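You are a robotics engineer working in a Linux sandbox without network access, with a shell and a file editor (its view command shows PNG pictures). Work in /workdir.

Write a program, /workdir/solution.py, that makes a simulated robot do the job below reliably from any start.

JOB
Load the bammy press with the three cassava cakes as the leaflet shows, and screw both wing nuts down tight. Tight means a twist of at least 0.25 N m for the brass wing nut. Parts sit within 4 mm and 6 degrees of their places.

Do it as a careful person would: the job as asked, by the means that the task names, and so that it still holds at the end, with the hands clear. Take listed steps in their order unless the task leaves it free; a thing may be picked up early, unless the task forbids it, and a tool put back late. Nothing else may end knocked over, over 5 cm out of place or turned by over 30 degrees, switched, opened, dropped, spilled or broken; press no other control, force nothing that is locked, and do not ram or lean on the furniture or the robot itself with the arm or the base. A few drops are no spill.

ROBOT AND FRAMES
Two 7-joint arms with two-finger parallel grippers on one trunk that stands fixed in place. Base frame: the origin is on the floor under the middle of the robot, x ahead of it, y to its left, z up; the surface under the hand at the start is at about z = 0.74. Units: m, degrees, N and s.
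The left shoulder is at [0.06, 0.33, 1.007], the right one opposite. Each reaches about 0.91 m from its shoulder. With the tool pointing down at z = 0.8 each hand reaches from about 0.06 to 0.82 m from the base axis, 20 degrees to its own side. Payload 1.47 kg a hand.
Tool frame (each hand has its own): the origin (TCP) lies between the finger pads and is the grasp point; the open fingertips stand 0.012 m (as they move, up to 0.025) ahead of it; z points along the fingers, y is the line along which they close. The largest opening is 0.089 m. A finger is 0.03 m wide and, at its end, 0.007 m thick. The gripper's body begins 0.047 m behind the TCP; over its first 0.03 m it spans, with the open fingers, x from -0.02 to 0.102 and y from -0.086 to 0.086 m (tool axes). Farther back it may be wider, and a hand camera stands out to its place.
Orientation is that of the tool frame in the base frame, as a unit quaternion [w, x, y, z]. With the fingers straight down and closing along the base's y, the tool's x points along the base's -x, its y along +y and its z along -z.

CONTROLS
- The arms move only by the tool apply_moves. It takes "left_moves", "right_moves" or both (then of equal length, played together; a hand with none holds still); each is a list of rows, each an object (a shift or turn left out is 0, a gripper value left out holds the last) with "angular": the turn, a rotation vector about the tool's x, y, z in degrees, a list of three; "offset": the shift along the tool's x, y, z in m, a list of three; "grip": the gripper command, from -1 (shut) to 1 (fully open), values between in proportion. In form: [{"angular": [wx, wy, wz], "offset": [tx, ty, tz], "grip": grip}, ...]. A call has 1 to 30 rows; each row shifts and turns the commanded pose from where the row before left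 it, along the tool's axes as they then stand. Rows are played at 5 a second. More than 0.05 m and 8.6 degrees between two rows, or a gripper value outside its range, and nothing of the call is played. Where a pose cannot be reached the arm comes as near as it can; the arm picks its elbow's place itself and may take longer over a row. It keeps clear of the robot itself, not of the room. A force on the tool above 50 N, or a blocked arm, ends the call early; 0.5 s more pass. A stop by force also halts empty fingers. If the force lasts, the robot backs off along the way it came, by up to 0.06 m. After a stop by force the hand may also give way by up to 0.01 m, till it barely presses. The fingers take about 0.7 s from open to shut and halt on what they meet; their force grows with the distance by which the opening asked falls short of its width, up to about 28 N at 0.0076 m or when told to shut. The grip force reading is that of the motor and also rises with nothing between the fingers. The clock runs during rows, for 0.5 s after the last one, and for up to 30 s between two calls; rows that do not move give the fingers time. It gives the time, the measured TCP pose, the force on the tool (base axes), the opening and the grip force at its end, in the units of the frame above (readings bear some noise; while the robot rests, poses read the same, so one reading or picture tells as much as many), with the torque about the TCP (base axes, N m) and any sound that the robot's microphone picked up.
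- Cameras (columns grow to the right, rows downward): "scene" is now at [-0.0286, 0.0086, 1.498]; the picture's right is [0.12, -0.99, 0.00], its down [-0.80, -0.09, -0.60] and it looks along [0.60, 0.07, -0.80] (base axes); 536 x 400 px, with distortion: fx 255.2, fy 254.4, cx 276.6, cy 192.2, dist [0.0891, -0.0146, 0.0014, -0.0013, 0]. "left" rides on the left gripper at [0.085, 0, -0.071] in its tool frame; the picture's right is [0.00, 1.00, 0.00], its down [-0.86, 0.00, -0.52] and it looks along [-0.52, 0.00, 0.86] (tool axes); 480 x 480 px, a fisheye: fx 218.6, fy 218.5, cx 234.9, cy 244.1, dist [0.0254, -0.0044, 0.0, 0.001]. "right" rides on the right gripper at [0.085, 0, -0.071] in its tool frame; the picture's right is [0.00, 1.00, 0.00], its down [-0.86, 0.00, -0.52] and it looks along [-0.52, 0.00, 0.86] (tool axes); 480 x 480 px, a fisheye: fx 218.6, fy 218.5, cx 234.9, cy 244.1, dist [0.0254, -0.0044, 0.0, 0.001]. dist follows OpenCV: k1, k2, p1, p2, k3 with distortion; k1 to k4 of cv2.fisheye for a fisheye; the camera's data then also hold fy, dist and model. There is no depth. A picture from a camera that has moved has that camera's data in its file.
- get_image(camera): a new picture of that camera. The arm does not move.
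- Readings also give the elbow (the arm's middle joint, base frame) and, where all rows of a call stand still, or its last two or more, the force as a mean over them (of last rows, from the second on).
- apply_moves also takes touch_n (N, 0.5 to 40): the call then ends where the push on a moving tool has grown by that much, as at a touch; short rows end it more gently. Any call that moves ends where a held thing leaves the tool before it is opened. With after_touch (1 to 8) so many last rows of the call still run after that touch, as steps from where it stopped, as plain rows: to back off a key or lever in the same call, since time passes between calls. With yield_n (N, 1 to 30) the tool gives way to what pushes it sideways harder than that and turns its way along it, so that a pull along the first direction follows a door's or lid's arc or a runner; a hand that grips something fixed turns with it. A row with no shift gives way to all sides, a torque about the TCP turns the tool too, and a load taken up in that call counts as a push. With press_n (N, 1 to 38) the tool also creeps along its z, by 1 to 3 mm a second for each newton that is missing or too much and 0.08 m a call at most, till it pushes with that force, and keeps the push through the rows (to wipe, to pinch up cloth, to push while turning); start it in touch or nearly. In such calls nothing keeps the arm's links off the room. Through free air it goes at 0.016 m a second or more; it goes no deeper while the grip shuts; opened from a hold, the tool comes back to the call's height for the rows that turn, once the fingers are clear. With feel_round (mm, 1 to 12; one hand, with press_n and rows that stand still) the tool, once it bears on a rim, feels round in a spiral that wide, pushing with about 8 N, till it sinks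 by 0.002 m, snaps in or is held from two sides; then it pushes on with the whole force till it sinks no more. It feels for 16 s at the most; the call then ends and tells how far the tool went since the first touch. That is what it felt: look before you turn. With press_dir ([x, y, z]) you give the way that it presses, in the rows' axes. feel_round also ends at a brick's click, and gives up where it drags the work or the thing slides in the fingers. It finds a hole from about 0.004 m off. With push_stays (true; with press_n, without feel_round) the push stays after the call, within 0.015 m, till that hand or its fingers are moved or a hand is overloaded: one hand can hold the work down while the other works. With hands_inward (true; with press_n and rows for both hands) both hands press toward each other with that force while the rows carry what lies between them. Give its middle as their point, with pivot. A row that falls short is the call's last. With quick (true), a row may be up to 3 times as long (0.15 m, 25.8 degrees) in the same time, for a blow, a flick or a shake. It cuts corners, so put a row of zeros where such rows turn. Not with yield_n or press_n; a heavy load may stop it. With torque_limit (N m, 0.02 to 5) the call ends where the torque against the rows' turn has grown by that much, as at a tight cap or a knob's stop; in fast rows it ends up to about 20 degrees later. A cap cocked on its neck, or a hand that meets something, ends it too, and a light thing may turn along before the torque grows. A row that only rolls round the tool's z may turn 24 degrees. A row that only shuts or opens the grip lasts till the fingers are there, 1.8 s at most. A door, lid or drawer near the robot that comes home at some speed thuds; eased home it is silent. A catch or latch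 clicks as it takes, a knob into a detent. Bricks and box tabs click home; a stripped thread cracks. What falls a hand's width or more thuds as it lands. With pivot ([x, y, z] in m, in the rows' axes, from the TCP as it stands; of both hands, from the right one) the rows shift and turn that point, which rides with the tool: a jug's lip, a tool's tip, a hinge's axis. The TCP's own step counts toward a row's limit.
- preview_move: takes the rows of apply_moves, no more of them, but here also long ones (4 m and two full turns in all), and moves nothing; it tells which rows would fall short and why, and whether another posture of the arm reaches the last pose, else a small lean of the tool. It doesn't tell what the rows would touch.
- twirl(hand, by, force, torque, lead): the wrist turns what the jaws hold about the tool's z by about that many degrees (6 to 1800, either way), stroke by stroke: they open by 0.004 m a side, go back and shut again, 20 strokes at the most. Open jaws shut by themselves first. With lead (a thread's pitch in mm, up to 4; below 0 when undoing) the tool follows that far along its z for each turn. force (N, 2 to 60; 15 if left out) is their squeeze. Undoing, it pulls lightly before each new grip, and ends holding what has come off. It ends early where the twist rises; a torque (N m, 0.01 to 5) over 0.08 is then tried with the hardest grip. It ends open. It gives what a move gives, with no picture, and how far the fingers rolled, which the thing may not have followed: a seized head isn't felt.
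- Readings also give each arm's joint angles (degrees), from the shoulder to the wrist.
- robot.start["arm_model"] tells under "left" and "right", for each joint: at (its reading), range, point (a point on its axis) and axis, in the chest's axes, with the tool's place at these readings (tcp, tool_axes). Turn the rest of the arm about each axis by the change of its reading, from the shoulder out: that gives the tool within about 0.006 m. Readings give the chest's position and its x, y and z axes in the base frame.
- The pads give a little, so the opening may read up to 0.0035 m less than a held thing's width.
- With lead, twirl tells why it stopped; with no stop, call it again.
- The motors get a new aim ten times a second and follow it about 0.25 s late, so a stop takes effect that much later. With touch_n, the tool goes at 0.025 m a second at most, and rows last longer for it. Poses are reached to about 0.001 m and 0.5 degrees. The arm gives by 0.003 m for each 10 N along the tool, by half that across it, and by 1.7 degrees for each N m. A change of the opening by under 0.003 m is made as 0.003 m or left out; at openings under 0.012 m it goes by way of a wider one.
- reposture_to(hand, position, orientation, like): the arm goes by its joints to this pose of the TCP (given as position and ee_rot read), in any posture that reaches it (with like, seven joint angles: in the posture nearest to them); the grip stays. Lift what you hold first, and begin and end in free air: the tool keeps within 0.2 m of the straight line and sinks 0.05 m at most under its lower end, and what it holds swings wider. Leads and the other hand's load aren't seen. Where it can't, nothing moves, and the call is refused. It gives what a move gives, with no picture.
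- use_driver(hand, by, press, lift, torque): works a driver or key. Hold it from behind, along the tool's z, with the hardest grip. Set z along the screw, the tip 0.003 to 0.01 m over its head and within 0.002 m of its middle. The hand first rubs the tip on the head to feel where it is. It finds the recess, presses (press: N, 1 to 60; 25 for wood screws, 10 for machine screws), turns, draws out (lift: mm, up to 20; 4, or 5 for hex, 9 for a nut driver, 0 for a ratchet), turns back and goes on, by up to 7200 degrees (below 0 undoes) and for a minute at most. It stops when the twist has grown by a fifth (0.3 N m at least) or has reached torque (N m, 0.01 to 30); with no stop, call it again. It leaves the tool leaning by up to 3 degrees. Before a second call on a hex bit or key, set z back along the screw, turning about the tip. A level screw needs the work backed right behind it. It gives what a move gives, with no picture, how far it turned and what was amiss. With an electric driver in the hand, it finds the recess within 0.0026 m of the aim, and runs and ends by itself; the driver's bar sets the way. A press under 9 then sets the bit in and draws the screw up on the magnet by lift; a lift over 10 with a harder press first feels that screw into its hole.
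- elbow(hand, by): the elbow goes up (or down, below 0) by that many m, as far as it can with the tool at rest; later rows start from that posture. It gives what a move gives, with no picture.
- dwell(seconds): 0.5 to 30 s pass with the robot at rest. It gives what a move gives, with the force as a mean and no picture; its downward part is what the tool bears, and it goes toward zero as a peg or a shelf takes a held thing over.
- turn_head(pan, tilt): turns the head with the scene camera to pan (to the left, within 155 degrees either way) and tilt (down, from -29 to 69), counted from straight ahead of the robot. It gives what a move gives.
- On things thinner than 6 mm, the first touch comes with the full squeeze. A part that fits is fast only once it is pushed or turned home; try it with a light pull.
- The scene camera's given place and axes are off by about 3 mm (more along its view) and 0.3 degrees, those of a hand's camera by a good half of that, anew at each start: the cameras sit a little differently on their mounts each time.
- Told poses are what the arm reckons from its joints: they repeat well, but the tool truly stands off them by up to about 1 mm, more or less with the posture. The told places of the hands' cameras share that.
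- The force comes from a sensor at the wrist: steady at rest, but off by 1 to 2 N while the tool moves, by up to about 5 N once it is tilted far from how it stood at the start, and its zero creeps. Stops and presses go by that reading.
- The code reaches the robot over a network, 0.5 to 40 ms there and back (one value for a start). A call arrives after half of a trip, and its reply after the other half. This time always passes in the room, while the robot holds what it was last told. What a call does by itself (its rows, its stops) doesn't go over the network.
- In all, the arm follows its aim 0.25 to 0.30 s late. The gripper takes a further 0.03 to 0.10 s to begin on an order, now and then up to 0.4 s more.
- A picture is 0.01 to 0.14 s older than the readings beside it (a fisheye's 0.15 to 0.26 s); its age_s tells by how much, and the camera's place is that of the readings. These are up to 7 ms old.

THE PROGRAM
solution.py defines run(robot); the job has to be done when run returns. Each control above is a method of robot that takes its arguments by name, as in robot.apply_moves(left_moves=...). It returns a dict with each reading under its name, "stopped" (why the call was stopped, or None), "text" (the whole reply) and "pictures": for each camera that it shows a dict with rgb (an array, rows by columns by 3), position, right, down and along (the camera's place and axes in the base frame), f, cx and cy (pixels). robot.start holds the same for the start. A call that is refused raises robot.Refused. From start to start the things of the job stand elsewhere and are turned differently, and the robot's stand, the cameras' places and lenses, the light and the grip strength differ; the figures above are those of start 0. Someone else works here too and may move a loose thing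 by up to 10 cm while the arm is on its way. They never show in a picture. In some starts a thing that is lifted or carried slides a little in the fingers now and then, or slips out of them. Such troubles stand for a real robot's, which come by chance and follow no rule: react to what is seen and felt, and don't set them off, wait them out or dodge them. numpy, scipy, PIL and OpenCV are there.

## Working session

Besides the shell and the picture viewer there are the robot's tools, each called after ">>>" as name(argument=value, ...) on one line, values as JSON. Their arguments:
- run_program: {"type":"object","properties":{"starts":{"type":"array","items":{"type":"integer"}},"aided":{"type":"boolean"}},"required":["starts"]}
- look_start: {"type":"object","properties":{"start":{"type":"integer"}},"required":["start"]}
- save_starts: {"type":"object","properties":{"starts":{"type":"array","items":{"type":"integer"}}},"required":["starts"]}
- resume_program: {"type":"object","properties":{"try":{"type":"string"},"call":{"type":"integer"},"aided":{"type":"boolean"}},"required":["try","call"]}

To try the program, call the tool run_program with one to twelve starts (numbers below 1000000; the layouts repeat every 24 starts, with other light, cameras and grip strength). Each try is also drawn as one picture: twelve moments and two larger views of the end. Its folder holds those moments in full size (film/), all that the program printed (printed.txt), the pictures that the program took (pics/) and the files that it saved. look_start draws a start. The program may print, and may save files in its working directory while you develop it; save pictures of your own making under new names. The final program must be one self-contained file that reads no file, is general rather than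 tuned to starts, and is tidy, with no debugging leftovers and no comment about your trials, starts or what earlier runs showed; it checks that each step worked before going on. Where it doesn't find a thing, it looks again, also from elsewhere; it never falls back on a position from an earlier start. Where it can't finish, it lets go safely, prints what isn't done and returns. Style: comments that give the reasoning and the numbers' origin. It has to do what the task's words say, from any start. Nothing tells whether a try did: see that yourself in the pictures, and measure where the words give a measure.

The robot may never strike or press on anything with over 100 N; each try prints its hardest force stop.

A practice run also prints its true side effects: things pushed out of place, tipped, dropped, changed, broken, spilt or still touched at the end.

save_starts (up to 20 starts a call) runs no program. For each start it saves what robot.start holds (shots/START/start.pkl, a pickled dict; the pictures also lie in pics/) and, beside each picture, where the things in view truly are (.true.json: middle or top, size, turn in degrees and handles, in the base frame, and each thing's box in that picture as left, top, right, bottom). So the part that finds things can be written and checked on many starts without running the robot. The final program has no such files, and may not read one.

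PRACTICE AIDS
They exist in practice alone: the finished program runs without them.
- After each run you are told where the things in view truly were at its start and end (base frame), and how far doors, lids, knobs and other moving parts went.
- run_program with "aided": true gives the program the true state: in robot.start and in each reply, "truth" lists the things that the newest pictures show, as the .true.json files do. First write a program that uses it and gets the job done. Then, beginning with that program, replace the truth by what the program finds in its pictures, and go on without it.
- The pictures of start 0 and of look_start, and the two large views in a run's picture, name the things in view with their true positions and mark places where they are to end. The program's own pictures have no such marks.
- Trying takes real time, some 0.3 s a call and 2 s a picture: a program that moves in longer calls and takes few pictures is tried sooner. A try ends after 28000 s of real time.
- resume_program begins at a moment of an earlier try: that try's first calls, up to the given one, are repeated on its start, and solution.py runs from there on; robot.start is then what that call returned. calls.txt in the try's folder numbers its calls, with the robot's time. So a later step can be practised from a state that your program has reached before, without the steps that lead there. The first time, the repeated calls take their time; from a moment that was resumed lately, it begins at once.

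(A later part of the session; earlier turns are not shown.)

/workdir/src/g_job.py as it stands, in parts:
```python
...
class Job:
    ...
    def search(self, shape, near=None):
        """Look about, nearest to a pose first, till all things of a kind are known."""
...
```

```bash
cd /workdir && seg(){ awk -v N=$2 '/^DROP/{k++} k==N' runs/028_start$1/debug.txt | grep -v -E "^      pic|stroke|tighten|closing|^searching" | cut -c1-165 | sed -n "$3"; }; echo 120; seg 120 3 '40,75p' | grep -v -E "seated\?|measured"; echo; echo 128; seg 128 2 1,8p; seg 128 3 1,22p; echo 129; seg 129 1 1,16p; echo; seg 129 2 1,14p
```

```text
120
   held 0.09 seen-thought 0.0 -0.1 4.8 | 0.0 0.0 0.0 | true-thought -35.4 -15.2 48.2 tilt 0 w 0.0 sq 19.6
LIES ring 219 -83 19 tilt 0 / 3 8 60 tilt 15 pics 94 95
      found ring [0.67 0.34 0.76] lean 0
   hunted ('0.38', array([651.3 , 271.55, 791.85]), 'lean 73')
== ring [0.67 0.34 0.74] left square lean 0 cost 0.0 735.1
   down #586 t 789 w 75.1 sq 0.0 F 0.1 0.0 0.2 T 0.03 0.03 -0.02 err 0.8 -1.1 -0.6 | -0.4 -0.1 0.2  
   shut #587 t 790 w 57.6 sq 24.0 F 0.2 -0.3 0.5 T 0.07 0.04 -0.02 err 0.8 -1.0 -0.5 | -0.3 -0.1 0.2  
   held 0.89 seen-thought -0.0 1.3 -1.1 | -0.0 -0.0 0.0 | true-thought -1.1 0.4 -0.5 tilt 0 w 57.6 sq 24.1
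   held 0.93 seen-thought 0.0 -1.7 0.4 | 0.0 0.0 0.0 | true-thought 0.8 -0.7 1.1 tilt 0 w 57.6 sq 23.5
   align 1.00 91 [-0.47 -0.17]
!! TROUBLE the left arm did not get where it was sent (None)
   held 0.32 seen-thought -0.0 -0.0 1.4 | 0.0 0.0 -0.0 | true-thought 0.4 0.6 -9.8 tilt 2 w 57.6 sq 24.4
   held 0.33 seen-thought -0.0 0.0 1.2 | 0.0 0.0 0.0 | true-thought 0.1 1.0 -9.5 tilt 2 w 57.6 sq 23.7
   align 0.60 122 [-0.14  0.24]
   STOPPED apply_moves #600 stopped in row 5 (left hand): the force on the tool passed its limit at 58 N (the readings are from after the stop); the commanded pose i
!! TROUBLE the left arm did not get where it was sent (stopped in row 5 (left hand): the force on the tool passed its limit at 58 N (the readings are from after the 
   held 0.32 seen-thought -0.0 -0.1 1.8 | 0.0 0.0 0.0 | true-thought -0.9 0.6 -9.5 tilt 0 w 57.6 sq 23.9
   held 0.28 seen-thought -0.0 -0.2 1.0 | 0.0 0.0 0.0 | true-thought -1.2 0.4 -9.3 tilt 1 w 57.6 sq 23.9
   align 0.49 106 [0.45 0.1 ]
!! TROUBLE the left arm did not get where it was sent (None)
   held 0.26 seen-thought -0.0 0.2 3.1 | -0.0 0.0 -0.0 | true-thought -0.5 1.4 -14.3 tilt 1 w 57.6 sq 23.7
   held 0.36 seen-thought -0.0 0.2 1.7 | -0.0 0.0 0.0 | true-thought -1.0 0.9 -14.7 tilt 1 w 57.6 sq 24.4
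   align 0.46 85 [0.49 0.05]
   STOPPED apply_moves #612 stopped in row 6 (left hand): the force on the tool passed its limit at 57 N (the readings are from after the stop); the commanded pose i
!! TROUBLE the left arm did not get where it was sent (stopped in row 6 (left hand): the force on the tool passed its limit at 57 N (the readings are from after the 
   held 0.28 seen-thought -0.0 0.3 -0.0 | -0.0 -0.0 0.0 | true-thought -0.7 0.4 -16.5 tilt 1 w 57.6 sq 24.0
   held 0.38 seen-thought -0.0 0.2 0.1 | -0.0 -0.0 0.0 | true-thought -0.8 1.4 -16.4 tilt 1 w 57.6 sq 23.4
   align 0.46 87 [0.37 0.16]
!! TROUBLE the left arm did not get where it was sent (None)
   held 0.21 seen-thought -0.0 0.1 0.3 | -0.0 0.0 -0.0 | true-thought -1.6 0.8 -15.4 tilt 0 w 57.6 sq 24.0
!! TROUBLE the left arm did not get where it was sent (None)
   held 0.31 seen-thought 0.0 0.1 0.1 | -0.0 0.0 0.0 | true-thought -1.4 0.9 -15.8 tilt 1 w 57.6 sq 23.5

128
DROP ring at 74 49 87 for 75 -1 53
!! TROUBLE forced drop
   held 0.21 seen-thought 0.0 -0.4 2.3 | 0.0 0.0 -0.0 | true-thought -69.2 22.8 59.7 tilt 90 w 0.0 sq 17.9
LIES ring 137 86 29 tilt 90 pics 33 34
   seated? 0.29 off [ 5.58 -1.43 -0.  ] 0.0 free 0.43 [12.81  1.17  2.87] lean 9.4
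   seated? 0.22 off [-0.07  3.48 -0.  ] -0.0 free 0.37 [ 2.1  12.48  3.49] lean 11.9
   seated? 0.18 off [-1.1  -1.92 -0.  ] 0.0 free 0.19 [-2.23 -1.13 -1.39] lean 2.0
   hunted ('0.38', array([604.13, 134.06, 791.63]), 'lean 63')
DROP ring at 89 -75 103 for -1 -1 53
!! TROUBLE forced drop
   held 0.00 seen-thought -0.0 0.0 0.2 | -0.0 0.0 0.0 | true-thought 4.4 75.2 50.0 tilt 0 w 0.0 sq 17.8
LIES ring 89 -172 19 tilt 180 / 137 86 29 tilt 90 pics 62 63
      found ring [0.76 0.16 0.76] lean 0
   seated? 0.16 off [ 1.91 -1.49  0.  ] -0.0 free 0.33 [ 6.87  1.13 -3.76] lean 14.1
   seated? 0.20 off [ 4.33 -1.5  -0.  ] 0.0 free 0.35 [15.69 -4.27  3.05] lean 14.8
   hunted ('0.38', array([645.27, 129.18, 831.1 ]), 'lean 71')
      gone plunger [0.38 0.06 0.76] 0.68 11
      found plunger [0.37 0.06 0.76] lean 0
      gone plunger [0.37 0.06 0.76] 1.00 11
      found plunger [0.38 0.06 0.76] lean 0
== ring [0.76 0.16 0.74] left  lean 12 cost 1.1 526.6
   measured 1.00 ring 759.6 157.8 759.0 yaw -0.0 lean 0 | err -0.4 -1.2 0.0 yaw 12 tilt 180
   measured 0.99 ring 759.4 157.7 759.0 yaw -0.0 lean 0 | err -0.6 -1.3 0.0 yaw 12 tilt 180
   down #417 t 563 w 74.7 sq 0.0 F -1.0 0.1 -0.3 T -0.02 -0.19 -0.01 err -0.2 0.5 0.4 | 0.3 -0.1 0.0  
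   shut #418 t 565 w 57.7 sq 21.7 F -0.3 -0.1 -0.2 T 0.02 -0.11 0.00 err -0.1 0.5 0.4 | 0.3 0.0 0.0  
   held 0.69 seen-thought 0.0 0.2 -0.0 | -0.0 0.0 -0.0 | true-thought 1.3 -1.5 0.3 tilt 180 w 57.7 sq 21.6
   set down #423 t 572 w 57.7 sq 21.8 F -0.4 -0.4 0.2 T 0.09 -0.10 0.01 err 1.3 -0.2 -0.0 | 0.1 0.0 0.2 stopped in row 12 (left hand): the force on the to 
== ring [0.72 0.17 0.74] left square lean 0 cost 0.0 574.0
   measured 1.00 ring 721.8 169.0 759.0 yaw 179.8 lean 0 | err -0.2 -1.0 0.0 yaw 12 tilt 180
   measured 1.00 ring 721.7 169.0 759.0 yaw 179.8 lean 0 | err -0.3 -1.0 0.0 yaw 12 tilt 180
129
DROP ring at 105 -47 87 for 76 -1 53
!! TROUBLE forced drop
   held 0.17 seen-thought -0.0 -0.0 0.3 | 0.0 0.0 0.0 | true-thought 6.4 -51.8 58.1 tilt 90 w 0.0 sq 22.1
LIES ring 120 -98 29 tilt 90 pics 35 36
   seated? 0.14 off [ 0.67 -2.   -0.  ] 0.0 free 0.21 [ 3.73 -1.6   1.19] lean 4.2
   seated? 0.24 off [ 3.31 -2.8   0.  ] -0.0 free 0.36 [  2.22 -11.6    3.18] lean 11.6
   seated? 0.20 off [-2.94  2.1  -0.  ] 0.0 free 0.24 [-0.63  1.95 -0.16] lean 1.8
   hunted ('0.68', array([667.28, 186.16, 769.17]), 'lean 90')
   hunted ring 686.1 189.0 769.2 yaw 98.5 lean 90 | err 0.1 -0.0 0.2 yaw 99 tilt 90
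== ring [0.41 0.05 0.74] left square lean 0 cost 0.1 245.8
   measured 1.00 ring 411.8 45.2 759.0 yaw 0.0 lean 0 | err -0.2 -0.8 -0.0 yaw -86 tilt 0
      gone ring [0.41 0.05 0.76] 0.06 4
      found ring [0.36 0.06 0.76] lean 0
!! TROUBLE the ring is not where it was
== ring [0.36 0.06 0.74] left square lean 0 cost 0.1 261.3
   measured 1.00 ring 363.3 61.2 759.0 yaw 0.0 lean 0 | err -0.7 -0.8 -0.0 yaw -86 tilt 0

DROP ring at 145 -54 122 for -0 -1 53
!! TROUBLE forced drop
   held 0.24 seen-thought 0.3 1.4 -5.7 | -0.8 0.0 0.0 | true-thought 23.9 84.2 69.4 tilt 0 w 0.0 sq 22.8
LIES ring 274 35 29 tilt 90 / 83 -107 29 tilt 90 pics 54 55
   seated? 0.16 off [ 3.23  0.05 -0.  ] 0.0 free 0.15 [3.84 0.83 1.73] lean 4.2
   seated? 0.27 off [ 3.66 -3.82 -0.  ] -0.0 free 0.63 [10.32 -0.12 -3.15] lean 19.4
   hunted ('0.39', array([615.04, 173.27, 841.68]), 'lean 77')
      gone ring [0.69 0.19 0.77] 0.14 16
      gone cake [ 0.59 -0.16  0.76] 0.50 10
      odd cake level 0.59 odd 0.74 45 deg
      found cake [ 0.6  -0.16  0.76] lean 45
      odd ring level 0.11 odd 0.57 55 deg
      found ring [0.71 0.15 0.79] lean 55
      gone ring [0.71 0.15 0.79] 0.24 7
```

```bash
cd /workdir && for s in 121 124; do echo $s; awk '/^== cake/{on=1} /^== plunger/{on=0} on' runs/028_start$s/debug.txt | grep -E "^==|^DROP|^LIES|TROUBLE|  down|  shut|set down|lowered|seated cake" | sed -E 's/ T [-0-9. ]+err/ err/; s/stopped in row.*/STOP/; s/\|.* (STOP)?/\1/' | cut -c1-110; done
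```

```text
121
== cake [0.46 0.03 0.74] right square lean 0 cost 0.1 93.8
   down #402 t 562 w 65.9 sq 0.0 F 0.1 0.0 0.0 err -0.0 0.3 -0.2 
   shut #407 t 568 w 42.8 sq 3.4 F 0.1 -0.1 0.5 err 0.1 0.2 0.7 
DROP cake at 82 41 104 for 75 -0 45
!! TROUBLE forced drop
LIES cake 90 89 22 tilt 142 pics 78 79
== cake [ 0.63 -0.2   0.74] right square lean 0 cost 0.0 586.3
   down #441 t 620 w 66.4 sq 0.0 F 0.2 0.1 0.3 err -0.4 -0.5 -0.7 
   shut #448 t 628 w 42.4 sq 2.8 F 0.2 -0.4 0.9 err -1.0 -0.5 -1.4 
   lowered #456 t 642 w 42.4 sq 2.5 F 0.0 -0.2 0.5 err 0.5 0.1 0.7 STOP
   seated cake 587.9 146.1 785.0 yaw 89.9 lean 0 0
== cake [0.49 0.15 0.75] left  lean 27 cost 4.7 605.7
   down #482 t 677 w 59.6 sq 0.0 F -0.2 0.1 -0.1 err 0.2 -0.6 -0.8 
   shut #487 t 683 w 42.8 sq 3.0 F -0.3 -0.2 0.3 err 0.1 -0.3 -0.4 
   set down #492 t 690 w 42.8 sq 3.2 F -0.6 0.3 1.5 err -0.2 0.7 -2.7 
== cake [0.47 0.07 0.74] right square lean 0 cost 0.1 651.0
   down #506 t 711 w 65.9 sq 0.1 F -0.2 -0.1 0.0 err 0.1 0.8 -0.2 
   shut #513 t 718 w 43.3 sq 1.8 F 0.0 0.0 -0.2 err 0.3 0.7 -0.7 
DROP cake at 7 21 104 for -1 -0 45
!! TROUBLE forced drop
LIES cake 10 18 83 tilt 180 pics 94 95
== cake [0.57 0.08 0.81] left  lean 2 cost 0.4 697.3
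   down #556 t 785 w 66.8 sq 0.2 F -0.2 0.0 0.0 err 0.3 -0.4 -0.1 
   shut #561 t 791 w 42.4 sq 3.5 F -0.6 0.1 0.7 err 0.4 -0.4 0.8 
   set down #566 t 799 w 42.4 sq 3.3 F -0.3 0.2 -0.1 err -0.4 -0.1 1.0 STOP
== cake [0.47 0.07 0.74] left square lean 0 cost 0.0 801.2
   down #579 t 815 w 65.9 sq 0.1 F -0.3 -0.1 0.0 err -0.0 0.2 -0.5 
   shut #584 t 820 w 42.8 sq 3.9 F -0.4 -0.1 0.6 err -0.0 0.1 0.3 
   lowered #592 t 829 w 42.8 sq 3.1 F 0.6 -0.1 1.2 err 0.1 0.2 -0.0 
   seated cake 587.4 66.8 785.0 yaw 89.9 lean 0 180
== cake [ 0.77 -0.11  0.74] right  lean 12 cost 1.7 755.2
   down #608 t 851 w 65.9 sq 0.1 F 0.0 0.4 0.3 err -0.1 0.0 0.0 
   shut #614 t 857 w 42.0 sq 2.8 F 0.1 0.4 1.1 err -0.1 0.0 -0.5 
   set down #619 t 865 w 41.6 sq 3.4 F 0.2 0.4 0.3 err -0.2 0.1 -1.3 STOP
== cake [ 0.69 -0.15  0.74] right square lean 0 cost 0.0 867.1
   down #632 t 881 w 66.4 sq 0.2 F 0.0 0.2 0.2 err 0.3 0.2 -0.3 
   shut #639 t 890 w 42.4 sq 1.6 F 0.0 0.5 -0.1 err -0.6 -0.1 -0.5 
DROP cake at -57 -37 104 for -77 1 45
!! TROUBLE forced drop
LIES cake -20 -164 11 tilt 0 pics 113 114
== cake [0.75 0.05 0.74] left  lean 36 cost 3.1 836.2
   down #672 t 935 w 66.4 sq 0.1 F -0.2 -0.3 -0.2 err 0.6 -0.4 -1.0 
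   shut #678 t 942 w 43.3 sq 0.9 F 0.0 -0.4 -0.5 err -0.1 -0.2 -1.4 
   set down #683 t 952 w 43.3 sq 1.7 F -0.1 -0.3 0.3 err -0.4 -0.4 -1.5 STOP
== cake [ 0.47 -0.    0.74] right square lean 0 cost 0.0 921.7
!! TROUBLE the cake lies otherwise than was thought
== cake [ 0.47 -0.    0.74] left square lean 0 cost 0.1 958.5
!! TROUBLE the cake lies otherwise than was thought
== cake [ 0.47 -0.    0.74] right square lean 0 cost 0.0 975.4
   down #717 t 1012 w 66.4 sq 0.0 F 0.2 0.1 0.1 err 0.1 0.0 0.8 
   shut #723 t 1019 w 42.0 sq 2.9 F 0.3 -0.2 0.8 err 0.0 -0.1 0.5 
   lowered #731 t 1032 w 42.0 sq 2.6 F -0.2 -0.3 0.6 err 0.5 0.4 0.5 STOP
   seated cake 587.2 -6.1 785.0 yaw 89.9 lean 0 0
124
== cake [0.5  0.25 0.74] left square lean 0 cost 0.3 256.6
   down #189 t 272 w 66.1 sq 0.1 F 0.1 -0.1 0.0 err -0.1 0.2 0.0 
   shut #194 t 277 w 43.0 sq 2.7 F -0.1 0.0 0.7 err -0.1 0.2 0.5 
DROP cake at 100 45 104 for 76 -1 45
!! TROUBLE forced drop
LIES cake 101 107 11 tilt 180 pics 44 45
== cake [0.48 0.32 0.74] left square lean 0 cost 0.1 302.8
   down #226 t 316 w 66.1 sq 0.1 F 0.4 0.0 0.0 err 0.1 -0.6 -0.6 
   shut #234 t 326 w 43.7 sq 3.2 F 0.3 0.0 0.7 err 0.4 -0.2 0.2 
   lowered #242 t 335 w 43.7 sq 2.6 F 0.1 -0.2 0.5 err 0.0 0.2 0.1 STOP
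   seated cake 588.5 295.2 785.0 yaw 90.0 lean 0 180
== cake [ 0.45 -0.25  0.74] left square lean 0 cost 0.9 338.0
   down #257 t 352 w 66.1 sq 0.0 F 0.2 -0.1 0.2 err 1.3 0.9 0.0 
   shut #262 t 358 w 43.0 sq 3.5 F 0.2 0.5 0.9 err 1.2 0.5 1.1 
DROP cake at -22 16 104 for 0 -0 45
!! TROUBLE forced drop
LIES cake -22 15 83 tilt 0 pics 55 56
== cake [0.57 0.2  0.81] left square lean 2 cost 0.4 384.4
   down #304 t 415 w 66.1 sq 0.0 F -0.2 0.3 0.0 err 0.1 0.2 0.4 
   shut #309 t 421 w 43.0 sq 3.4 F -0.2 0.1 0.8 err 0.2 0.3 0.9 
   lowered #317 t 432 w 38.1 sq 0.4 F -0.1 0.0 1.9 err 0.5 -0.3 0.6 STOP
   seated cake 589.1 219.1 785.0 yaw 90.0 lean 0 0
== cake [ 0.67 -0.07  0.74] right square lean 0 cost 0.0 95.3
   down #333 t 452 w 66.1 sq 0.0 F -0.2 -0.2 0.2 err 0.8 0.5 0.5 
   shut #338 t 457 w 43.0 sq 3.5 F -0.2 -0.1 1.1 err 0.9 0.4 1.3 
DROP cake at -115 56 111 for -77 0 45
!! TROUBLE forced drop
LIES cake -150 170 11 tilt 0 pics 68 69
== cake [0.42 0.07 0.74] right square lean 0 cost 0.1 474.9
   down #372 t 504 w 65.5 sq 0.1 F -0.1 0.2 0.3 err -0.2 -0.5 0.2 
   shut #377 t 510 w 43.0 sq 3.6 F -0.1 0.0 1.2 err -0.1 0.6 0.8 
   lowered #385 t 523 w 38.1 sq 14.9 F 0.0 0.2 0.3 err 0.1 -0.1 1.3 STOP
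   seated cake 586.2 144.2 785.0 yaw 90.0 lean 0 0
```

```bash
cd /workdir && for d in runs/0{17,20,21,25,28}_*; do awk -v D=$(basename $d) '/^== /{on=($2=="cake")} on&&/ sq /&&!/closing|  down/{for(i=1;i<=NF;i++){if($i=="w")w=$(i+1); if($i=="sq")q=$(i+1)}; n++; if(w>20&&(w<41||w>44.5||q>4.6)) print D, $1,$2, "w",w,"sq",q}' $d/debug.txt; done | column -c 200; awk '/^== cake \[0.42 0.07/{on=1} /^== plunger/{on=0} on' runs/028_start124/debug.txt | grep -v pic | cut -c1-150;  awk '/^== cake \[0.57 0.2 /{on=1} /^== cake \[ 0.67/{on=0} on' runs/028_start124/debug.txt | grep -v pic | cut -c1-150 | tail -8
```

```text
== cake [0.42 0.07 0.74] right square lean 0 cost 0.1 474.9
   measured 0.80 cake 417.7 68.9 751.0 yaw -0.4 lean 0 | err -0.3 -0.1 0.0 yaw -35 tilt 0
   measured 0.83 cake 417.9 68.7 751.0 yaw -2.5 lean 0 | err -0.1 -0.3 0.0 yaw -35 tilt 0
   down #372 t 504 w 65.5 sq 0.1 F -0.1 0.2 0.3 T -0.02 -0.02 -0.03 err -0.2 -0.5 0.2 | -0.1 0.0 -0.1  
   closing #373 t 505 w 51.4 sq 0.1 F -0.3 0.2 0.2 T -0.02 -0.06 -0.02   
   closing #374 t 507 w 49.3 sq 0.7 F -0.4 0.3 0.4 T -0.02 -0.05 -0.02   
   closing #375 t 508 w 45.5 sq 1.9 F -0.4 0.2 1.0 T -0.05 -0.04 -0.02   
   closing #376 t 508 w 43.0 sq 3.3 F -0.1 -0.1 1.2 T -0.01 -0.04 -0.02   
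   shut #377 t 510 w 43.0 sq 3.6 F -0.1 0.0 1.2 T 0.00 -0.04 -0.02 err -0.1 0.6 0.8 | 0.3 -0.3 0.3  
   held 0.84 seen-thought -0.0 0.3 0.2 | 0.0 -0.0 0.0 | true-thought 1.0 -0.1 -0.3 tilt 0 w 43.0 sq 3.1
   held 0.68 seen-thought 0.0 -0.6 1.5 | 0.0 0.0 -0.0 | true-thought 2.9 -1.1 -0.4 tilt 0 w 43.0 sq 3.8
   align 0.00 5 [-0.85  0.  ]
   over #384 t 521 w 43.0 sq 2.8 F 0.0 0.1 -0.2 T -0.02 0.01 -0.01 err -0.3 0.2 -0.2 | -0.1 -0.1 -0.2  
   lowered #385 t 523 w 38.1 sq 14.9 F 0.0 0.2 0.3 T -0.01 0.01 -0.03 err 0.1 -0.1 1.3 | -0.2 -0.0 -0.2 stopped in row 8 (right hand): the force on th
   align 0.91 135 [-0.85  0.79]
   seated? 0.61 off [ 2.14  1.45 -0.  ] 0.0 free 0.94 [-2.53 -0.2  -7.09] lean 3.0
   seated cake 586.2 144.2 785.0 yaw 90.0 lean 0 | err -0.8 -1.8 -0.0 yaw 79 tilt 0
RECOVERED cake
   held 0.88 seen-thought -0.0 -1.0 0.4 | 0.0 -0.0 0.0 | true-thought 0.8 -1.4 0.3 tilt 0 w 43.0 sq 3.0
   align 0.95 137 [-0.19 -0.36]
   over #316 t 429 w 43.0 sq 3.2 F -0.3 0.0 -0.2 T 0.00 -0.05 0.00 err -0.7 -0.1 -0.4 | 0.0 0.3 -0.0  
   lowered #317 t 432 w 38.1 sq 0.4 F -0.1 0.0 1.9 T -0.01 0.04 0.00 err 0.5 -0.3 0.6 | 0.0 0.0 -0.0 stopped in row 7 (left hand): the force on the to
   align 0.99 201 [ 0.53 -0.25]
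   seated? 0.97 off [-0.07 -1.01 -0.  ] 0.0 free 0.95 [ 0.43 -0.68 -0.72] lean 1.1
   seated cake 589.1 219.1 785.0 yaw 90.0 lean 0 | err 0.1 0.1 -0.0 yaw 77 tilt 0
RECOVERED cakebash: column: command not found
```

```bash
cd /workdir && for d in runs/0{17,20,21,25,28}_*; do awk -v D=$(basename $d) '/^== /{on=($2=="cake")} on&&/ sq /&&!/closing|  down/{for(i=1;i<=NF;i++){if($i=="w")w=$(i+1); if($i=="sq")q=$(i+1)}; if(w>20&&(w<41||w>44.5||q>4.6)) print D, $1,$2, "w",w,"sq",q, ($0~/stopped/?"STOP":"")}' $d/debug.txt; done | paste - - ; echo; for d in runs/0{17,20,21,25,28}_*; do awk '/^== /{on=($2=="cake")} on&&/lowered|set down/{for(i=1;i<=NF;i++){if($i=="w")w=$(i+1); if($i=="sq")q=$(i+1)}; if(w>20) print $1, (w<41?"narrow":"same"), ($0~/stopped/?"STOP":"")}' $d/debug.txt; done | sort | uniq -c; sed -n '385,387p' runs/028_start124/calls.txt
```

```text
017_start58 lowered #199 w 42.1 sq 4.7 STOP	017_start67 lowered #273 w 40.0 sq 8.1 STOP
020_start75 shut #244 w 42.8 sq 5.7 	020_start77 held 0.53 w 41.8 sq 5.3 
020_start77 held 0.73 w 41.8 sq 5.0 	020_start77 over #212 w 41.8 sq 5.2 
020_start77 lowered #213 w 41.8 sq 5.3 STOP	020_start78 lowered #326 w 49.3 sq 2.1 STOP
020_start83 lowered #261 w 51.7 sq 0.3 STOP	020_start86 lowered #228 w 40.0 sq 14.9 STOP
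021_start87 lowered #260 w 51.8 sq 0.1 STOP	021_start89 lowered #276 w 40.3 sq 22.1 STOP
021_start90 held 0.37 w 40.7 sq 0.0 	021_start92 lowered #211 w 41.6 sq 16.6 STOP
025_start100 lowered #206 w 44.9 sq 0.1 STOP	028_start124 lowered #317 w 38.1 sq 0.4 STOP
028_start124 lowered #385 w 38.1 sq 14.9 STOP	028_start125 lowered #299 w 45.6 sq 0.0 STOP
028_start131 lowered #318 w 39.3 sq 18.7 STOP	

      6 lowered narrow STOP
     44 lowered same 
     63 lowered same STOP
      2 set same 
     35 set same STOP
385 523.0 s apply_moves
386 524.0 s apply_moves
387 525.1 s apply_moves
```

```bash
cd /workdir && python - <<'EOF'
import glob,re,numpy as np
R=[]
for d in sorted(glob.glob('runs/0[12][0-9]_*/debug.txt')):
    if int(d[5:8]) not in(17,20,21,25,28): continue
    on=False
    for l in open(d):
        if l.startswith('== '): on=l.split()[1]=='cake'
        if not on: continue
        m=re.search(r'held .*true-thought (\S+) (\S+) (\S+)',l)
        if m: h=[float(x) for x in m.groups()]
        m=re.search(r'lowered .* w (\S+) sq (\S+) F (\S+) (\S+) (\S+) T.*err (\S+) (\S+) (\S+)',l)
        if m: v=[float(x) for x in m.groups()]; R.append((d[5:17],'stopped' in l,*v,*h))
A=[r for r in R if r[2]<41 or r[2]>44.5 or r[3]>6]
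for r in A: print(r[0],'w %.1f sq %.1f Fz %.1f errz %.1f held %.1f %.1f %.1f'%(r[2],r[3],r[6],r[9],*r[10:]))
for name,S in(('stop ok',[r for r in R if r[1] and r not in A]),('no stop',[r for r in R if not r[1]]),('odd',A)):
    S=np.array([r[2:] for r in S]); print(name,len(S),'errz',np.percentile(S[:,7],[0,10,50,90,100]).round(1),'Fz',np.percentile(S[:,4],[10,50,90,100]).round(1),'|held xy|',np.percentile(np.hypot(S[:,8],S[:,9]),[10,50,90]).round(1))
EOF
grep -h "lowered" runs/028_start124/debug.txt | sed -n 6p | cut -c120-420
```

```text
017_start67/ w 40.0 sq 8.1 Fz 0.5 errz 0.5 held -1.5 -2.1 -0.1
020_start78/ w 49.3 sq 2.1 Fz 0.6 errz 0.0 held -0.8 -1.4 -0.8
020_start83/ w 51.7 sq 0.3 Fz 0.2 errz 0.9 held -1.1 -1.3 2.7
020_start86/ w 40.0 sq 14.9 Fz 1.5 errz 1.4 held -0.8 2.6 -0.4
021_start87/ w 51.8 sq 0.1 Fz 0.0 errz 1.1 held -0.1 -0.1 -0.1
021_start89/ w 40.3 sq 22.1 Fz 0.3 errz 0.5 held -0.2 1.9 0.1
021_start92/ w 41.6 sq 16.6 Fz 1.1 errz 0.3 held 0.7 -0.8 0.2
025_start100 w 44.9 sq 0.1 Fz -0.1 errz -0.1 held -0.0 -1.2 -0.0
028_start124 w 38.1 sq 0.4 Fz 1.9 errz 0.6 held 0.8 -1.4 0.3
028_start124 w 38.1 sq 14.9 Fz 0.3 errz 1.3 held 2.9 -1.1 -0.4
028_start125 w 45.6 sq 0.0 Fz -0.3 errz 0.6 held -1.6 -1.9 -0.2
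028_start131 w 39.3 sq 18.7 Fz 1.8 errz 0.1 held 0.2 -0.5 -0.1
stop ok 57 errz [-0.2  0.   0.3  1.2  4.6] Fz [0.1 0.5 0.8 1.2] |held xy| [0.6 1.5 3.1]
no stop 44 errz [-0.6 -0.2  0.2  0.5  0.7] Fz [0.3 1.7 2.6 2.9] |held xy| [0.8 1.9 3.7]
odd 12 errz [-0.1  0.   0.6  1.3  1.4] Fz [-0.1  0.4  1.8  1.9] |held xy| [0.6 1.7 2.7]
 (left hand): the force on the to 
```

```bash
cd /workdir && python - <<'EOF'
import glob,re,numpy as np
n=0
for d in sorted(glob.glob('runs/0[12][0-9]_*/debug.txt')):
    if int(d[5:8]) not in(17,20,21,25,28): continue
    seq=[]
    for l in open(d):
        m=re.search(r'(closing|shut) #(\d+).* w (\S+) sq (\S+)',l)
        if m and (m[1]=='closing' or seq):
            seq.append((int(m[2]),float(m[3]),float(m[4])))
            if m[1]=='shut':
                n+=1; w=np.array([s[1] for s in seq]); q=np.array([s[2] for s in seq])
                if abs(w-[52,49,45.8,42.8,42.7]).max()>1.8 or q.max()>4.6 or seq[-1][0]-seq[-2][0]>1: print(d[5:17],' | '.join('%.1f %.1f'%s[1:] for s in seq),'rests',seq[-1][0]-seq[-2][0])
                seq=[]
print(n)
EOF
```

```text
017_start50/ 52.4 0.0 | 48.4 0.2 | 45.6 1.6 | 44.4 6.9 | 42.8 3.0 rests 1
017_start58/ 52.0 0.0 | 49.7 0.3 | 45.2 2.0 | 43.7 3.3 | 43.7 3.2 rests 4
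020_start75/ 52.1 0.2 | 49.1 0.7 | 46.0 1.5 | 45.6 7.7 | 42.8 3.8 rests 1
020_start75/ 52.5 0.1 | 49.6 0.7 | 44.1 2.7 | 42.4 3.9 | 42.8 5.7 rests 1
020_start75/ 52.5 0.0 | 48.7 0.6 | 43.7 3.1 | 42.8 2.7 | 42.8 2.7 rests 1
020_start77/ 51.8 0.0 | 49.3 0.5 | 46.4 1.0 | 41.8 5.2 | 41.8 4.6 rests 1
020_start78/ 52.4 0.1 | 48.7 0.4 | 45.9 1.1 | 43.7 3.5 | 43.7 3.2 rests 4
020_start81/ 52.2 0.0 | 49.3 0.4 | 46.5 0.8 | 39.9 16.0 | 42.7 1.8 rests 1
020_start81/ 52.5 0.1 | 48.6 0.5 | 45.8 1.5 | 44.4 4.8 | 42.3 3.1 rests 1
020_start84/ 52.4 0.8 | 46.8 19.7 | 46.0 1.6 | 44.4 5.0 | 44.0 3.1 rests 4
020_start85/ 51.7 0.2 | 49.0 0.6 | 46.0 1.8 | 44.1 2.8 | 43.7 2.7 rests 4
020_start85/ 52.1 0.1 | 49.0 0.3 | 46.0 1.7 | 43.7 2.4 | 43.7 3.0 rests 4
020_start85/ 52.4 0.0 | 49.8 0.7 | 45.6 1.6 | 43.7 3.3 | 43.7 3.0 rests 4
021_start78/ 52.4 0.0 | 48.7 0.1 | 46.5 1.3 | 43.7 3.3 | 43.7 2.8 rests 4
021_start78/ 52.4 0.0 | 49.6 1.2 | 45.9 1.4 | 43.7 2.8 | 43.7 3.3 rests 4
021_start79/ 51.6 0.0 | 49.2 0.7 | 44.8 1.7 | 44.8 6.6 | 43.2 2.5 rests 1
021_start79/ 52.0 0.1 | 49.2 1.2 | 45.2 2.0 | 44.4 4.8 | 42.8 2.9 rests 1
021_start84/ 51.6 0.2 | 49.2 1.5 | 45.6 2.3 | 43.6 3.1 | 43.6 3.3 rests 4
021_start84/ 51.6 0.1 | 48.8 0.4 | 44.8 8.1 | 42.8 2.4 | 43.2 2.6 rests 1
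021_start88/ 52.2 0.1 | 49.2 0.3 | 44.0 13.9 | 42.9 2.4 | 42.9 2.8 rests 1
021_start89/ 51.5 0.4 | 49.0 0.6 | 46.1 1.7 | 43.6 2.7 | 43.6 3.0 rests 4
021_start89/ 51.8 0.1 | 49.3 0.8 | 46.1 1.9 | 43.6 3.8 | 43.6 3.9 rests 4
025_start107 52.0 0.1 | 49.1 0.3 | 45.2 2.1 | 50.7 0.1 | 43.2 2.6 rests 1
028_start123 52.4 0.1 | 48.8 1.2 | 46.4 2.1 | 44.0 3.6 | 44.0 2.6 rests 4
028_start123 52.0 0.1 | 49.1 0.7 | 46.4 2.1 | 44.0 3.2 | 44.0 3.0 rests 4
028_start123 52.4 0.1 | 48.8 0.5 | 46.4 1.6 | 44.0 3.3 | 44.0 3.4 rests 4
028_start123 52.0 0.0 | 49.1 0.5 | 46.4 2.5 | 44.0 3.1 | 44.0 3.0 rests 4
028_start124 52.2 0.1 | 49.3 0.6 | 45.1 2.1 | 43.7 3.3 | 43.7 3.2 rests 4
028_start125 52.0 0.0 | 49.6 0.6 | 46.0 1.8 | 43.6 3.3 | 43.6 3.4 rests 4
028_start125 52.0 0.1 | 49.6 0.6 | 46.0 2.0 | 43.6 3.4 | 43.6 2.9 rests 4
028_start126 51.7 0.0 | 48.8 0.2 | 45.6 1.4 | 44.0 3.3 | 44.0 3.1 rests 4
163
```

```bash
cd /workdir && seg(){ awk -v N=$2 '/^DROP/{k++} k==N' runs/028_start$1/debug.txt | grep -v -E "^      pic|stroke|tighten|closing|^searching" | cut -c1-150 | sed -n "$3"; }; echo 121; seg 121 6 '14,28p'; echo 124; seg 124 8 '4,30p'; echo 131; seg 131 4 4,36p
```

```text
121
== cake [ 0.47 -0.    0.74] right square lean 0 cost 0.0 921.7
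      odd cake level 0.56 odd 0.73 66 deg
   measured 0.73 cake 473.2 -4.4 758.7 yaw 15.1 lean 66 | err 2.2 -2.4 7.7 yaw -75 tilt 0
      odd cake level 0.68 odd 0.48 63 deg
   measured 0.68 cake 469.9 -1.5 751.0 yaw 15.9 lean 0 | err -1.1 0.5 -0.0 yaw -75 tilt 0
!! TROUBLE the cake lies otherwise than was thought
== cake [ 0.47 -0.    0.74] left square lean 0 cost 0.1 958.5
      odd cake level 0.48 odd 0.62 30 deg
   measured 0.62 cake 469.4 -4.2 754.8 yaw -30.3 lean 30 | err -1.6 -2.2 3.8 yaw -75 tilt 0
      odd cake level 0.55 odd 0.67 11 deg
   measured 0.55 cake 470.2 -2.1 751.0 yaw -29.7 lean 0 | err -0.8 -0.1 -0.0 yaw -75 tilt 0
!! TROUBLE the cake lies otherwise than was thought
== cake [ 0.47 -0.    0.74] right square lean 0 cost 0.0 975.4
   measured 0.60 cake 466.6 -0.1 751.0 yaw -29.8 lean 0 | err -4.4 1.9 0.0 yaw -75 tilt 0
      odd cake level 0.53 odd 0.68 7 deg
124
LIES nut -173 96 8 tilt 102 pics 156 157
      odd nut level 0.43 odd 0.76 79 deg
      found nut [0.49 0.05 0.75] lean 79
      odd nut level 0.27 odd 0.68 78 deg
   measured 0.68 nut 491.2 47.1 749.3 yaw -57.6 lean 78 | err -0.8 1.1 1.3 yaw 122 tilt 102
   on top #956 t 1330 w 0.0 sq 20.4 F 0.0 -0.4 1.0 T 0.07 0.00 -0.01 err -0.8 -0.4 -1.5 | -0.0 0.0 -0.2 stopped in row 10 (right hand): the force on t
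   dragged #957 t 1334 w 0.0 sq 20.1 F 0.2 -0.5 1.0 T 0.10 0.02 -0.02 err -0.7 0.5 -12.9 | -0.0 0.0 -0.2  
!! TROUBLE no nut can be taken
LIES nut -173 96 8 tilt 102 pics 159 160
      odd nut level 0.30 odd 0.70 80 deg
      found nut [0.49 0.05 0.75] lean 80
      odd nut level 0.28 odd 0.65 77 deg
   measured 0.65 nut 491.6 48.0 748.1 yaw -58.9 lean 77 | err -0.4 2.0 0.1 yaw 121 tilt 102
   on top #980 t 1373 w 0.0 sq 20.4 F -0.1 -0.5 0.9 T 0.09 -0.01 -0.01 err -0.3 0.1 -0.3 | -0.4 0.3 -0.1 stopped in row 10 (right hand): the force on 
   dragged #981 t 1376 w 0.0 sq 20.8 F 0.0 -0.3 0.8 T 0.05 0.00 -0.01 err -0.0 0.9 -12.1 | -0.3 0.2 -0.1  
!! TROUBLE no nut can be taken
LIES nut -172 96 8 tilt 102 pics 162 163
      odd nut level 0.31 odd 0.67 79 deg
      found nut [0.49 0.05 0.75] lean 79
      odd nut level 0.23 odd 0.72 75 deg
   measured 0.72 nut 492.1 48.5 749.2 yaw -61.1 lean 75 | err 0.1 1.5 1.2 yaw 119 tilt 102
   on top #1004 t 1414 w 0.0 sq 20.2 F -0.2 -0.4 1.1 T 0.07 0.00 -0.01 err 0.1 -0.1 -1.7 | -0.2 -0.1 -0.1 stopped in row 10 (right hand): the force on
   dragged #1005 t 1418 w 0.0 sq 20.6 F -0.1 -0.5 0.8 T 0.09 -0.01 -0.01 err 0.1 -0.1 -13.6 | -0.1 -0.1 -0.1  
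!! TROUBLE no nut can be taken
LIES nut -172 96 8 tilt 102 pics 165 166
      odd nut level 0.30 odd 0.68 77 deg
      found nut [0.49 0.05 0.75] lean 77
131
LIES nut -212 -52 8 tilt 102 pics 127 128
      odd nut level 0.36 odd 0.64 84 deg
      found nut [ 0.64 -0.09  0.75] lean 84
== nut [ 0.64 -0.08  0.75] right  lean 9 cost 14.6 1111.4
      odd nut level 0.27 odd 0.62 81 deg
   measured 0.62 nut 639.2 -92.3 748.4 yaw -25.8 lean 81 | err 0.2 0.7 0.4 yaw -26 tilt 102
!! TROUBLE the nut lies otherwise than was thought
      odd nut level 0.34 odd 0.64 81 deg
   measured 0.64 nut 639.3 -92.5 749.9 yaw -25.2 lean 81 | err 0.3 0.5 1.9 yaw -26 tilt 102
   on top #798 t 1153 w 0.0 sq 22.6 F -0.1 -0.2 0.9 T 0.05 0.01 0.01 err 0.2 0.2 -1.9 | -0.0 -0.0 0.3 stopped in row 10 (right hand): the force on the
   dragged #799 t 1157 w 0.0 sq 22.6 F -0.5 0.2 4.6 T 0.12 0.08 -0.01 err -0.0 1.4 0.1 | 0.1 -0.1 0.3  
!! TROUBLE no nut can be taken
LIES nut -210 -79 8 tilt 102 pics 133 134
      odd nut level 0.36 odd 0.66 79 deg
      found nut [ 0.67 -0.09  0.75] lean 79
      odd nut level 0.35 odd 0.66 74 deg
   measured 0.66 nut 665.5 -90.3 751.0 yaw -27.4 lean 74 | err -0.5 0.7 3.0 yaw -28 tilt 102
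   on top #820 t 1192 w 0.0 sq 22.5 F 0.3 0.0 0.6 T 0.03 0.03 0.00 err 0.3 0.0 -2.9 | -0.1 -0.1 -0.0 stopped in row 10 (right hand): the force on the 
   dragged #821 t 1195 w 0.0 sq 22.3 F 0.2 0.1 0.8 T -0.01 0.02 0.00 err -0.5 0.2 -13.4 | 0.0 -0.3 -0.0  
!! TROUBLE no nut can be taken
LIES nut -213 -79 8 tilt 102 pics 136 137
      odd nut level 0.39 odd 0.71 80 deg
      found nut [ 0.67 -0.09  0.75] lean 80
== nut [ 0.67 -0.08  0.75] right  lean 8 cost 15.7 1213.3
      odd nut level 0.30 odd 0.60 80 deg
   measured 0.60 nut 666.5 -93.7 749.4 yaw -24.8 lean 80 | err 0.5 0.3 1.4 yaw -24 tilt 102
      odd nut level 0.24 odd 0.57 79 deg
   measured 0.57 nut 666.3 -93.6 749.5 yaw -24.0 lean 79 | err 0.3 0.4 1.5 yaw -24 tilt 102
   down #853 t 1255 w 55.3 sq 0.1 F 0.1 -0.8 0.5 T 0.14 0.03 0.03 err 0.9 -0.6 0.3 | -0.0 0.1 -0.0  
   STOPPED apply_moves #854 stopped in row 1 (right hand): the force on the tool passed its limit at 50 N (the readings are from after the stop); the 
!! TROUBLE the fingers did not get round the nut
LIES nut -200 -93 8 tilt 102 pics 142 143
      odd nut level 0.24 odd 0.70 76 deg
```

```bash
cd /workdir && seg(){ awk -v N=$2 '/^DROP/{k++} k==N' runs/028_start$1/debug.txt | grep -v -E "^      pic|stroke|tighten|closing|^searching|seated\?" | cut -c1-200 | sed -n "$3"; }; grep "^world" runs/028_start126/debug.txt | grep -o "leaflet[^,]*"; seg 126 7 '4,34p'; seg 126 7 '35,80p' | grep -B3 -A3 STOPPED | cut -c1-150; echo; seg 125 2 '4,14p' | cut -c1-130; echo;  awk '/^DROP/{exit} {print}' runs/028_start131/debug.txt | grep -v pic | sed -n '4,22p' | cut -c1-190
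```

```text
leaflet 966 183 872
LIES bar -12 -235 11 tilt 0 pics 141 142
      found bar [0.82 0.21 0.75] lean 0
== bar [0.82 0.21 0.74] left  lean 24 cost 5.8 1131.2
   measured 0.96 bar 821.8 208.7 751.0 yaw 79.5 lean 0 | err -1.2 0.7 0.0 yaw -100 tilt 0
   measured 0.95 bar 821.9 208.7 751.0 yaw 79.4 lean 0 | err -1.1 0.7 0.0 yaw -100 tilt 0
   down #805 t 1145 w 50.3 sq 0.1 F -0.3 -0.4 0.1 T 0.05 -0.03 0.03 err 0.1 0.6 0.4 | -0.0 -0.2 0.2  
   STOPPED apply_moves #806 stopped in row 1 (left hand): the held thing left the tool; the commanded pose is now the measured one
!! TROUBLE the fingers did not get round the bar
LIES bar -15 -256 11 tilt 0 pics 145 146
      found bar [0.84 0.21 0.75] lean 0
== bar [0.84 0.21 0.74] left  lean 24 cost 7.7 1165.8
   measured 0.88 bar 842.7 205.8 751.0 yaw 84.3 lean 0 | err -1.3 0.8 -0.0 yaw -96 tilt 0
   measured 0.89 bar 842.8 205.7 751.0 yaw 84.3 lean 0 | err -1.2 0.7 0.0 yaw -96 tilt 0
   down #830 t 1180 w 44.0 sq 0.0 F -0.2 -0.2 0.1 T 0.02 -0.02 0.02 err -0.4 -0.2 0.5 | 0.1 0.1 -0.2  
!! TROUBLE the fingers did not get round the bar
LIES bar -17 -276 11 tilt 0 pics 149 150
      found bar [0.86 0.2  0.75] lean 0
   measured 0.75 bar 862.4 204.0 751.0 yaw 85.8 lean 0 | err -1.6 1.0 0.0 yaw -94 tilt 0
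   on top #853 t 1223 w 0.0 sq 22.7 F -0.7 -0.6 0.3 T 0.05 -0.07 0.07 err 0.1 -0.5 -1.3 | -0.1 -0.0 0.1 stopped in row 10 (left hand): the force on the to 
   STOPPED apply_moves #854 stopped in row 28 (left hand): the arm was blocked (forearm on something outside); the commanded pose is now the measured one
   dragged #854 t 1229 w 0.0 sq 23.0 F -0.5 -0.1 0.2 T 0.00 -0.04 0.02 err 10.5 -13.8 -15.7 | 1.8 -1.0 0.8 stopped in row 28 (left hand): the arm was blocked 
!! TROUBLE no bar can be taken
LIES bar -17 -276 11 tilt 0 pics 152 153
      found bar [0.86 0.2  0.75] lean 0
   measured 0.73 bar 862.3 204.3 751.0 yaw 85.8 lean 0 | err -1.7 1.3 0.0 yaw -94 tilt 0
   on top #875 t 1268 w 0.0 sq 22.6 F -0.1 0.0 0.4 T -0.01 -0.06 0.02 err 0.1 0.5 -1.4 | 0.0 -0.0 -0.0 stopped in row 10 (left hand): the force on the to 
   STOPPED apply_moves #876 stopped in row 28 (left hand): the arm was blocked (forearm on something outside); the commanded pose is now the measured one
   dragged #876 t 1274 w 0.0 sq 22.8 F -0.5 0.0 -0.1 T -0.01 -0.06 0.01 err 9.2 -12.8 -15.0 | 1.9 -1.1 0.6 stopped in row 28 (left hand): the arm was blocked 
!! TROUBLE no bar can be taken
LIES bar -17 -276 11 tilt 0 pics 155 156
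      found bar [0.86 0.2  0.75] lean 0
   measured 0.73 bar 862.2 204.2 751.0 yaw 85.8 lean 0 | err -1.8 1.2 0.0 yaw -94 tilt 0
   on top #897 t 1311 w 0.0 sq 22.6 F -0.6 -0.3 0.4 T 0.03 -0.09 0.05 err -0.8 -1.1 -1.4 | 0.1 0.2 0.2 stopped in row 10 (left hand): the force on the
   STOPPED apply_moves #898 stopped in row 28 (left hand): the arm was blocked (forearm on something outside); the commanded pose is now the measured 
   dragged #898 t 1318 w 0.0 sq 22.8 F -0.5 -0.7 0.0 T 0.06 -0.05 0.07 err 7.6 -14.5 -16.4 | 1.5 -0.8 0.7 stopped in row 28 (left hand): the arm was b
!! TROUBLE no bar can be taken
LIES bar -16 -276 11 tilt 0 pics 158 159
      found bar [0.86 0.2  0.75] lean 0
   measured 0.71 bar 861.9 204.3 751.0 yaw 85.8 lean 0 | err -2.1 0.3 0.0 yaw -94 tilt 0
   on top #919 t 1354 w 0.0 sq 22.4 F -0.2 -0.3 0.6 T 0.01 -0.06 0.04 err 0.5 0.2 -1.4 | -0.1 -0.3 0.2 stopped in row 10 (left hand): the force on the
   STOPPED apply_moves #920 stopped in row 28 (left hand): the arm was blocked (forearm on something outside); the commanded pose is now the measured 
   dragged #920 t 1361 w 0.0 sq 22.9 F -0.4 0.2 -0.3 T -0.03 -0.06 0.00 err 9.4 -14.5 -15.7 | 1.7 -1.2 0.9 stopped in row 28 (left hand): the arm was 
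!! TROUBLE no bar can be taken
LIES bar -16 -276 11 tilt 0 pics 161 162
      found bar [0.86 0.2  0.75] lean 0
   measured 0.73 bar 862.2 204.1 751.0 yaw 85.8 lean 0 | err -1.8 0.1 0.0 yaw -94 tilt 0
   on top #941 t 1399 w 0.0 sq 22.8 F -0.2 -0.2 0.3 T 0.00 -0.02 0.02 err 0.1 -0.6 -1.5 | -0.0 -0.1 0.3 stopped in row 10 (left hand): the force on th
   STOPPED apply_moves #942 stopped in row 28 (left hand): the arm was blocked (forearm on something outside); the commanded pose is now the measured 
   dragged #942 t 1405 w 0.0 sq 23.0 F -0.4 -0.1 0.0 T -0.01 -0.04 0.02 err 10.6 -16.4 -13.7 | 2.3 -1.2 0.8 stopped in row 28 (left hand): the arm was
!! TROUBLE no bar can be taken
LIES bar -16 -276 11 tilt 0 pics 164 165
--
   on top #963 t 1442 w 0.0 sq 22.7 F -0.3 -0.4 0.6 T 0.03 -0.05 0.06 err 0.2 -0.1 -1.4 | -0.1 0.2 0.0 stopped in row 10 (left hand): the force on the
   dragged #964 t 1448 w 0.0 sq 22.8 F -0.5 -0.3 0.0 T 0.02 -0.05 0.04 err 8.3 -12.4 -16.6 | 1.6 -0.7 0.6  
!! TROUBLE no bar can be taken
   STOPPED apply_moves #965 stopped in row 2 (left hand): the arm was blocked; the commanded pose is now the measured one
!! TROUBLE the left arm did not get where it was sent (stopped in row 2 (left hand): the arm was blocked; the commanded pose is now the measured one)
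LIES bar -16 -276 11 tilt 0 pics 167 168
      found bar [0.86 0.2  0.75] lean 0
   measured 0.71 bar 862.1 204.5 751.0 yaw 85.8 lean 0 | err -1.9 0.5 0.0 yaw -94 tilt 0
   on top #986 t 1485 w 0.0 sq 22.7 F -0.5 -0.2 0.9 T 0.00 -0.07 0.04 err -0.5 -0.1 -1.3 | 0.1 0.1 -0.0 stopped in row 10 (left hand): the force on th
   STOPPED apply_moves #987 stopped in row 28 (left hand): the arm was blocked (forearm on something outside); the commanded pose is now the measured 
   dragged #987 t 1492 w 0.0 sq 22.8 F -0.4 -0.1 0.2 T -0.01 -0.03 0.01 err 10.8 -14.6 -13.8 | 2.1 -1.0 0.8 stopped in row 28 (left hand): the arm was
!! TROUBLE no bar can be taken
LIES bar -16 -276 11 tilt 0 pics 170 171
      found bar [0.86 0.2  0.75] lean 0
   measured 0.74 bar 862.5 204.4 751.0 yaw 85.8 lean 0 | err -1.5 0.4 0.0 yaw -94 tilt 0
   on top #1008 t 1529 w 0.0 sq 22.7 F -0.2 -0.7 0.4 T 0.04 -0.04 0.06 err 0.1 0.1 -1.4 | -0.0 0.2 0.1 stopped in row 10 (left hand): the force on the
   STOPPED apply_moves #1009 stopped in row 28 (left hand): the arm was blocked (forearm on something outside); the commanded pose is now the measured
   dragged #1009 t 1536 w 0.0 sq 22.5 F -0.1 -0.1 0.3 T 0.00 0.02 0.02 err 8.3 -12.1 -16.4 | 1.6 -0.8 0.8 stopped in row 28 (left hand): the arm was b
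!! TROUBLE no bar can be taken
FAILED no bar could be put in its place

LIES bar 15 -118 17 tilt 90 pics 86 87
   hunted ('0.57', array([697.39, 231.25, 747.29]), 'lean 34')
   hunted bar 703.5 232.4 756.4 yaw 101.6 lean 34 | err -2.5 -2.6 -0.6 yaw -78 tilt 90
== bar [0.7  0.23 0.75] left  lean 14 cost 2.8 641.4
      odd bar level 0.21 odd 0.54 44 deg
   measured 0.54 bar 699.8 232.7 753.6 yaw 101.6 lean 44 | err -6.2 -2.3 -3.4 yaw -78 tilt 90
      gone bar [0.7  0.23 0.75] 0.41 11
!! TROUBLE the bar is not where it was
LIES bar 15 -118 17 tilt 90 pics 92 93
   hunted ('0.55', array([721.14, 245.89, 746.93]), 'lean 50')
   hunted bar 712.9 244.2 754.0 yaw 101.6 lean 50 | err 6.9 9.2 -3.0 yaw -78 tilt 90

world (array([ 0.23, -0.6 ]), array([1.09, 0.84])) press 588 120 808, bar 745 7 751, pan 524 367 749, board 475 -209 746, leaflet 958 -2 873, plunger 381 52 763, plunger 681 -235 763, plunge
== pan [0.52 0.37 0.74] left square lean 0 cost 0.1 59.2
   measured 1.00 pan 523.7 367.0 749.0 yaw 176.1 lean 0 | err -1.3 -1.0 -0.0 yaw -4 tilt 0
      gone pan [0.52 0.37 0.75] 0.10 3
      found pan [0.62 0.34 0.75] lean 0
!! TROUBLE the pan is not where it was
== pan [0.62 0.34 0.74] left  lean 17 cost 6.7 104.9
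   measured 1.00 pan 617.6 342.7 749.0 yaw 175.5 lean 0 | err -1.4 -0.3 -0.0 yaw -4 tilt 0
   measured 1.00 pan 617.5 342.6 749.0 yaw 175.6 lean 0 | err -1.5 -0.4 -0.0 yaw -4 tilt 0
   down #77 t 118 w 88.7 sq 0.0 F 0.0 0.2 -0.1 T -0.03 -0.01 -0.01 err 0.2 0.3 -0.6 | -0.0 -0.3 -0.1  
!! TROUBLE the fingers did not get round the pan
      found pan [0.62 0.33 0.75] lean 0
   measured 0.95 pan 618.8 333.7 749.0 yaw 176.4 lean 0 | err 0.8 -0.3 -0.0 yaw -3 tilt 0
   on top #100 t 157 w 0.0 sq 23.0 F 0.4 0.2 0.3 T -0.02 0.01 0.00 err -0.1 0.4 -0.6 | 0.2 0.0 -0.0 stopped in row 10 (left hand): the force on the to 
   dragged #101 t 161 w 0.0 sq 22.4 F 1.6 -0.9 3.5 T 0.00 -0.03 -0.01 err 1.4 -0.3 -0.4 | 0.2 0.1 0.1  
!! TROUBLE no pan can be taken
      found pan [0.6  0.38 0.75] lean 0
== pan [0.6  0.38 0.74] left square lean 0 cost 0.3 174.5
   measured 1.00 pan 600.9 378.6 749.0 yaw -1.7 lean 0 | err -1.1 -0.4 -0.0 yaw -1 tilt 0
```

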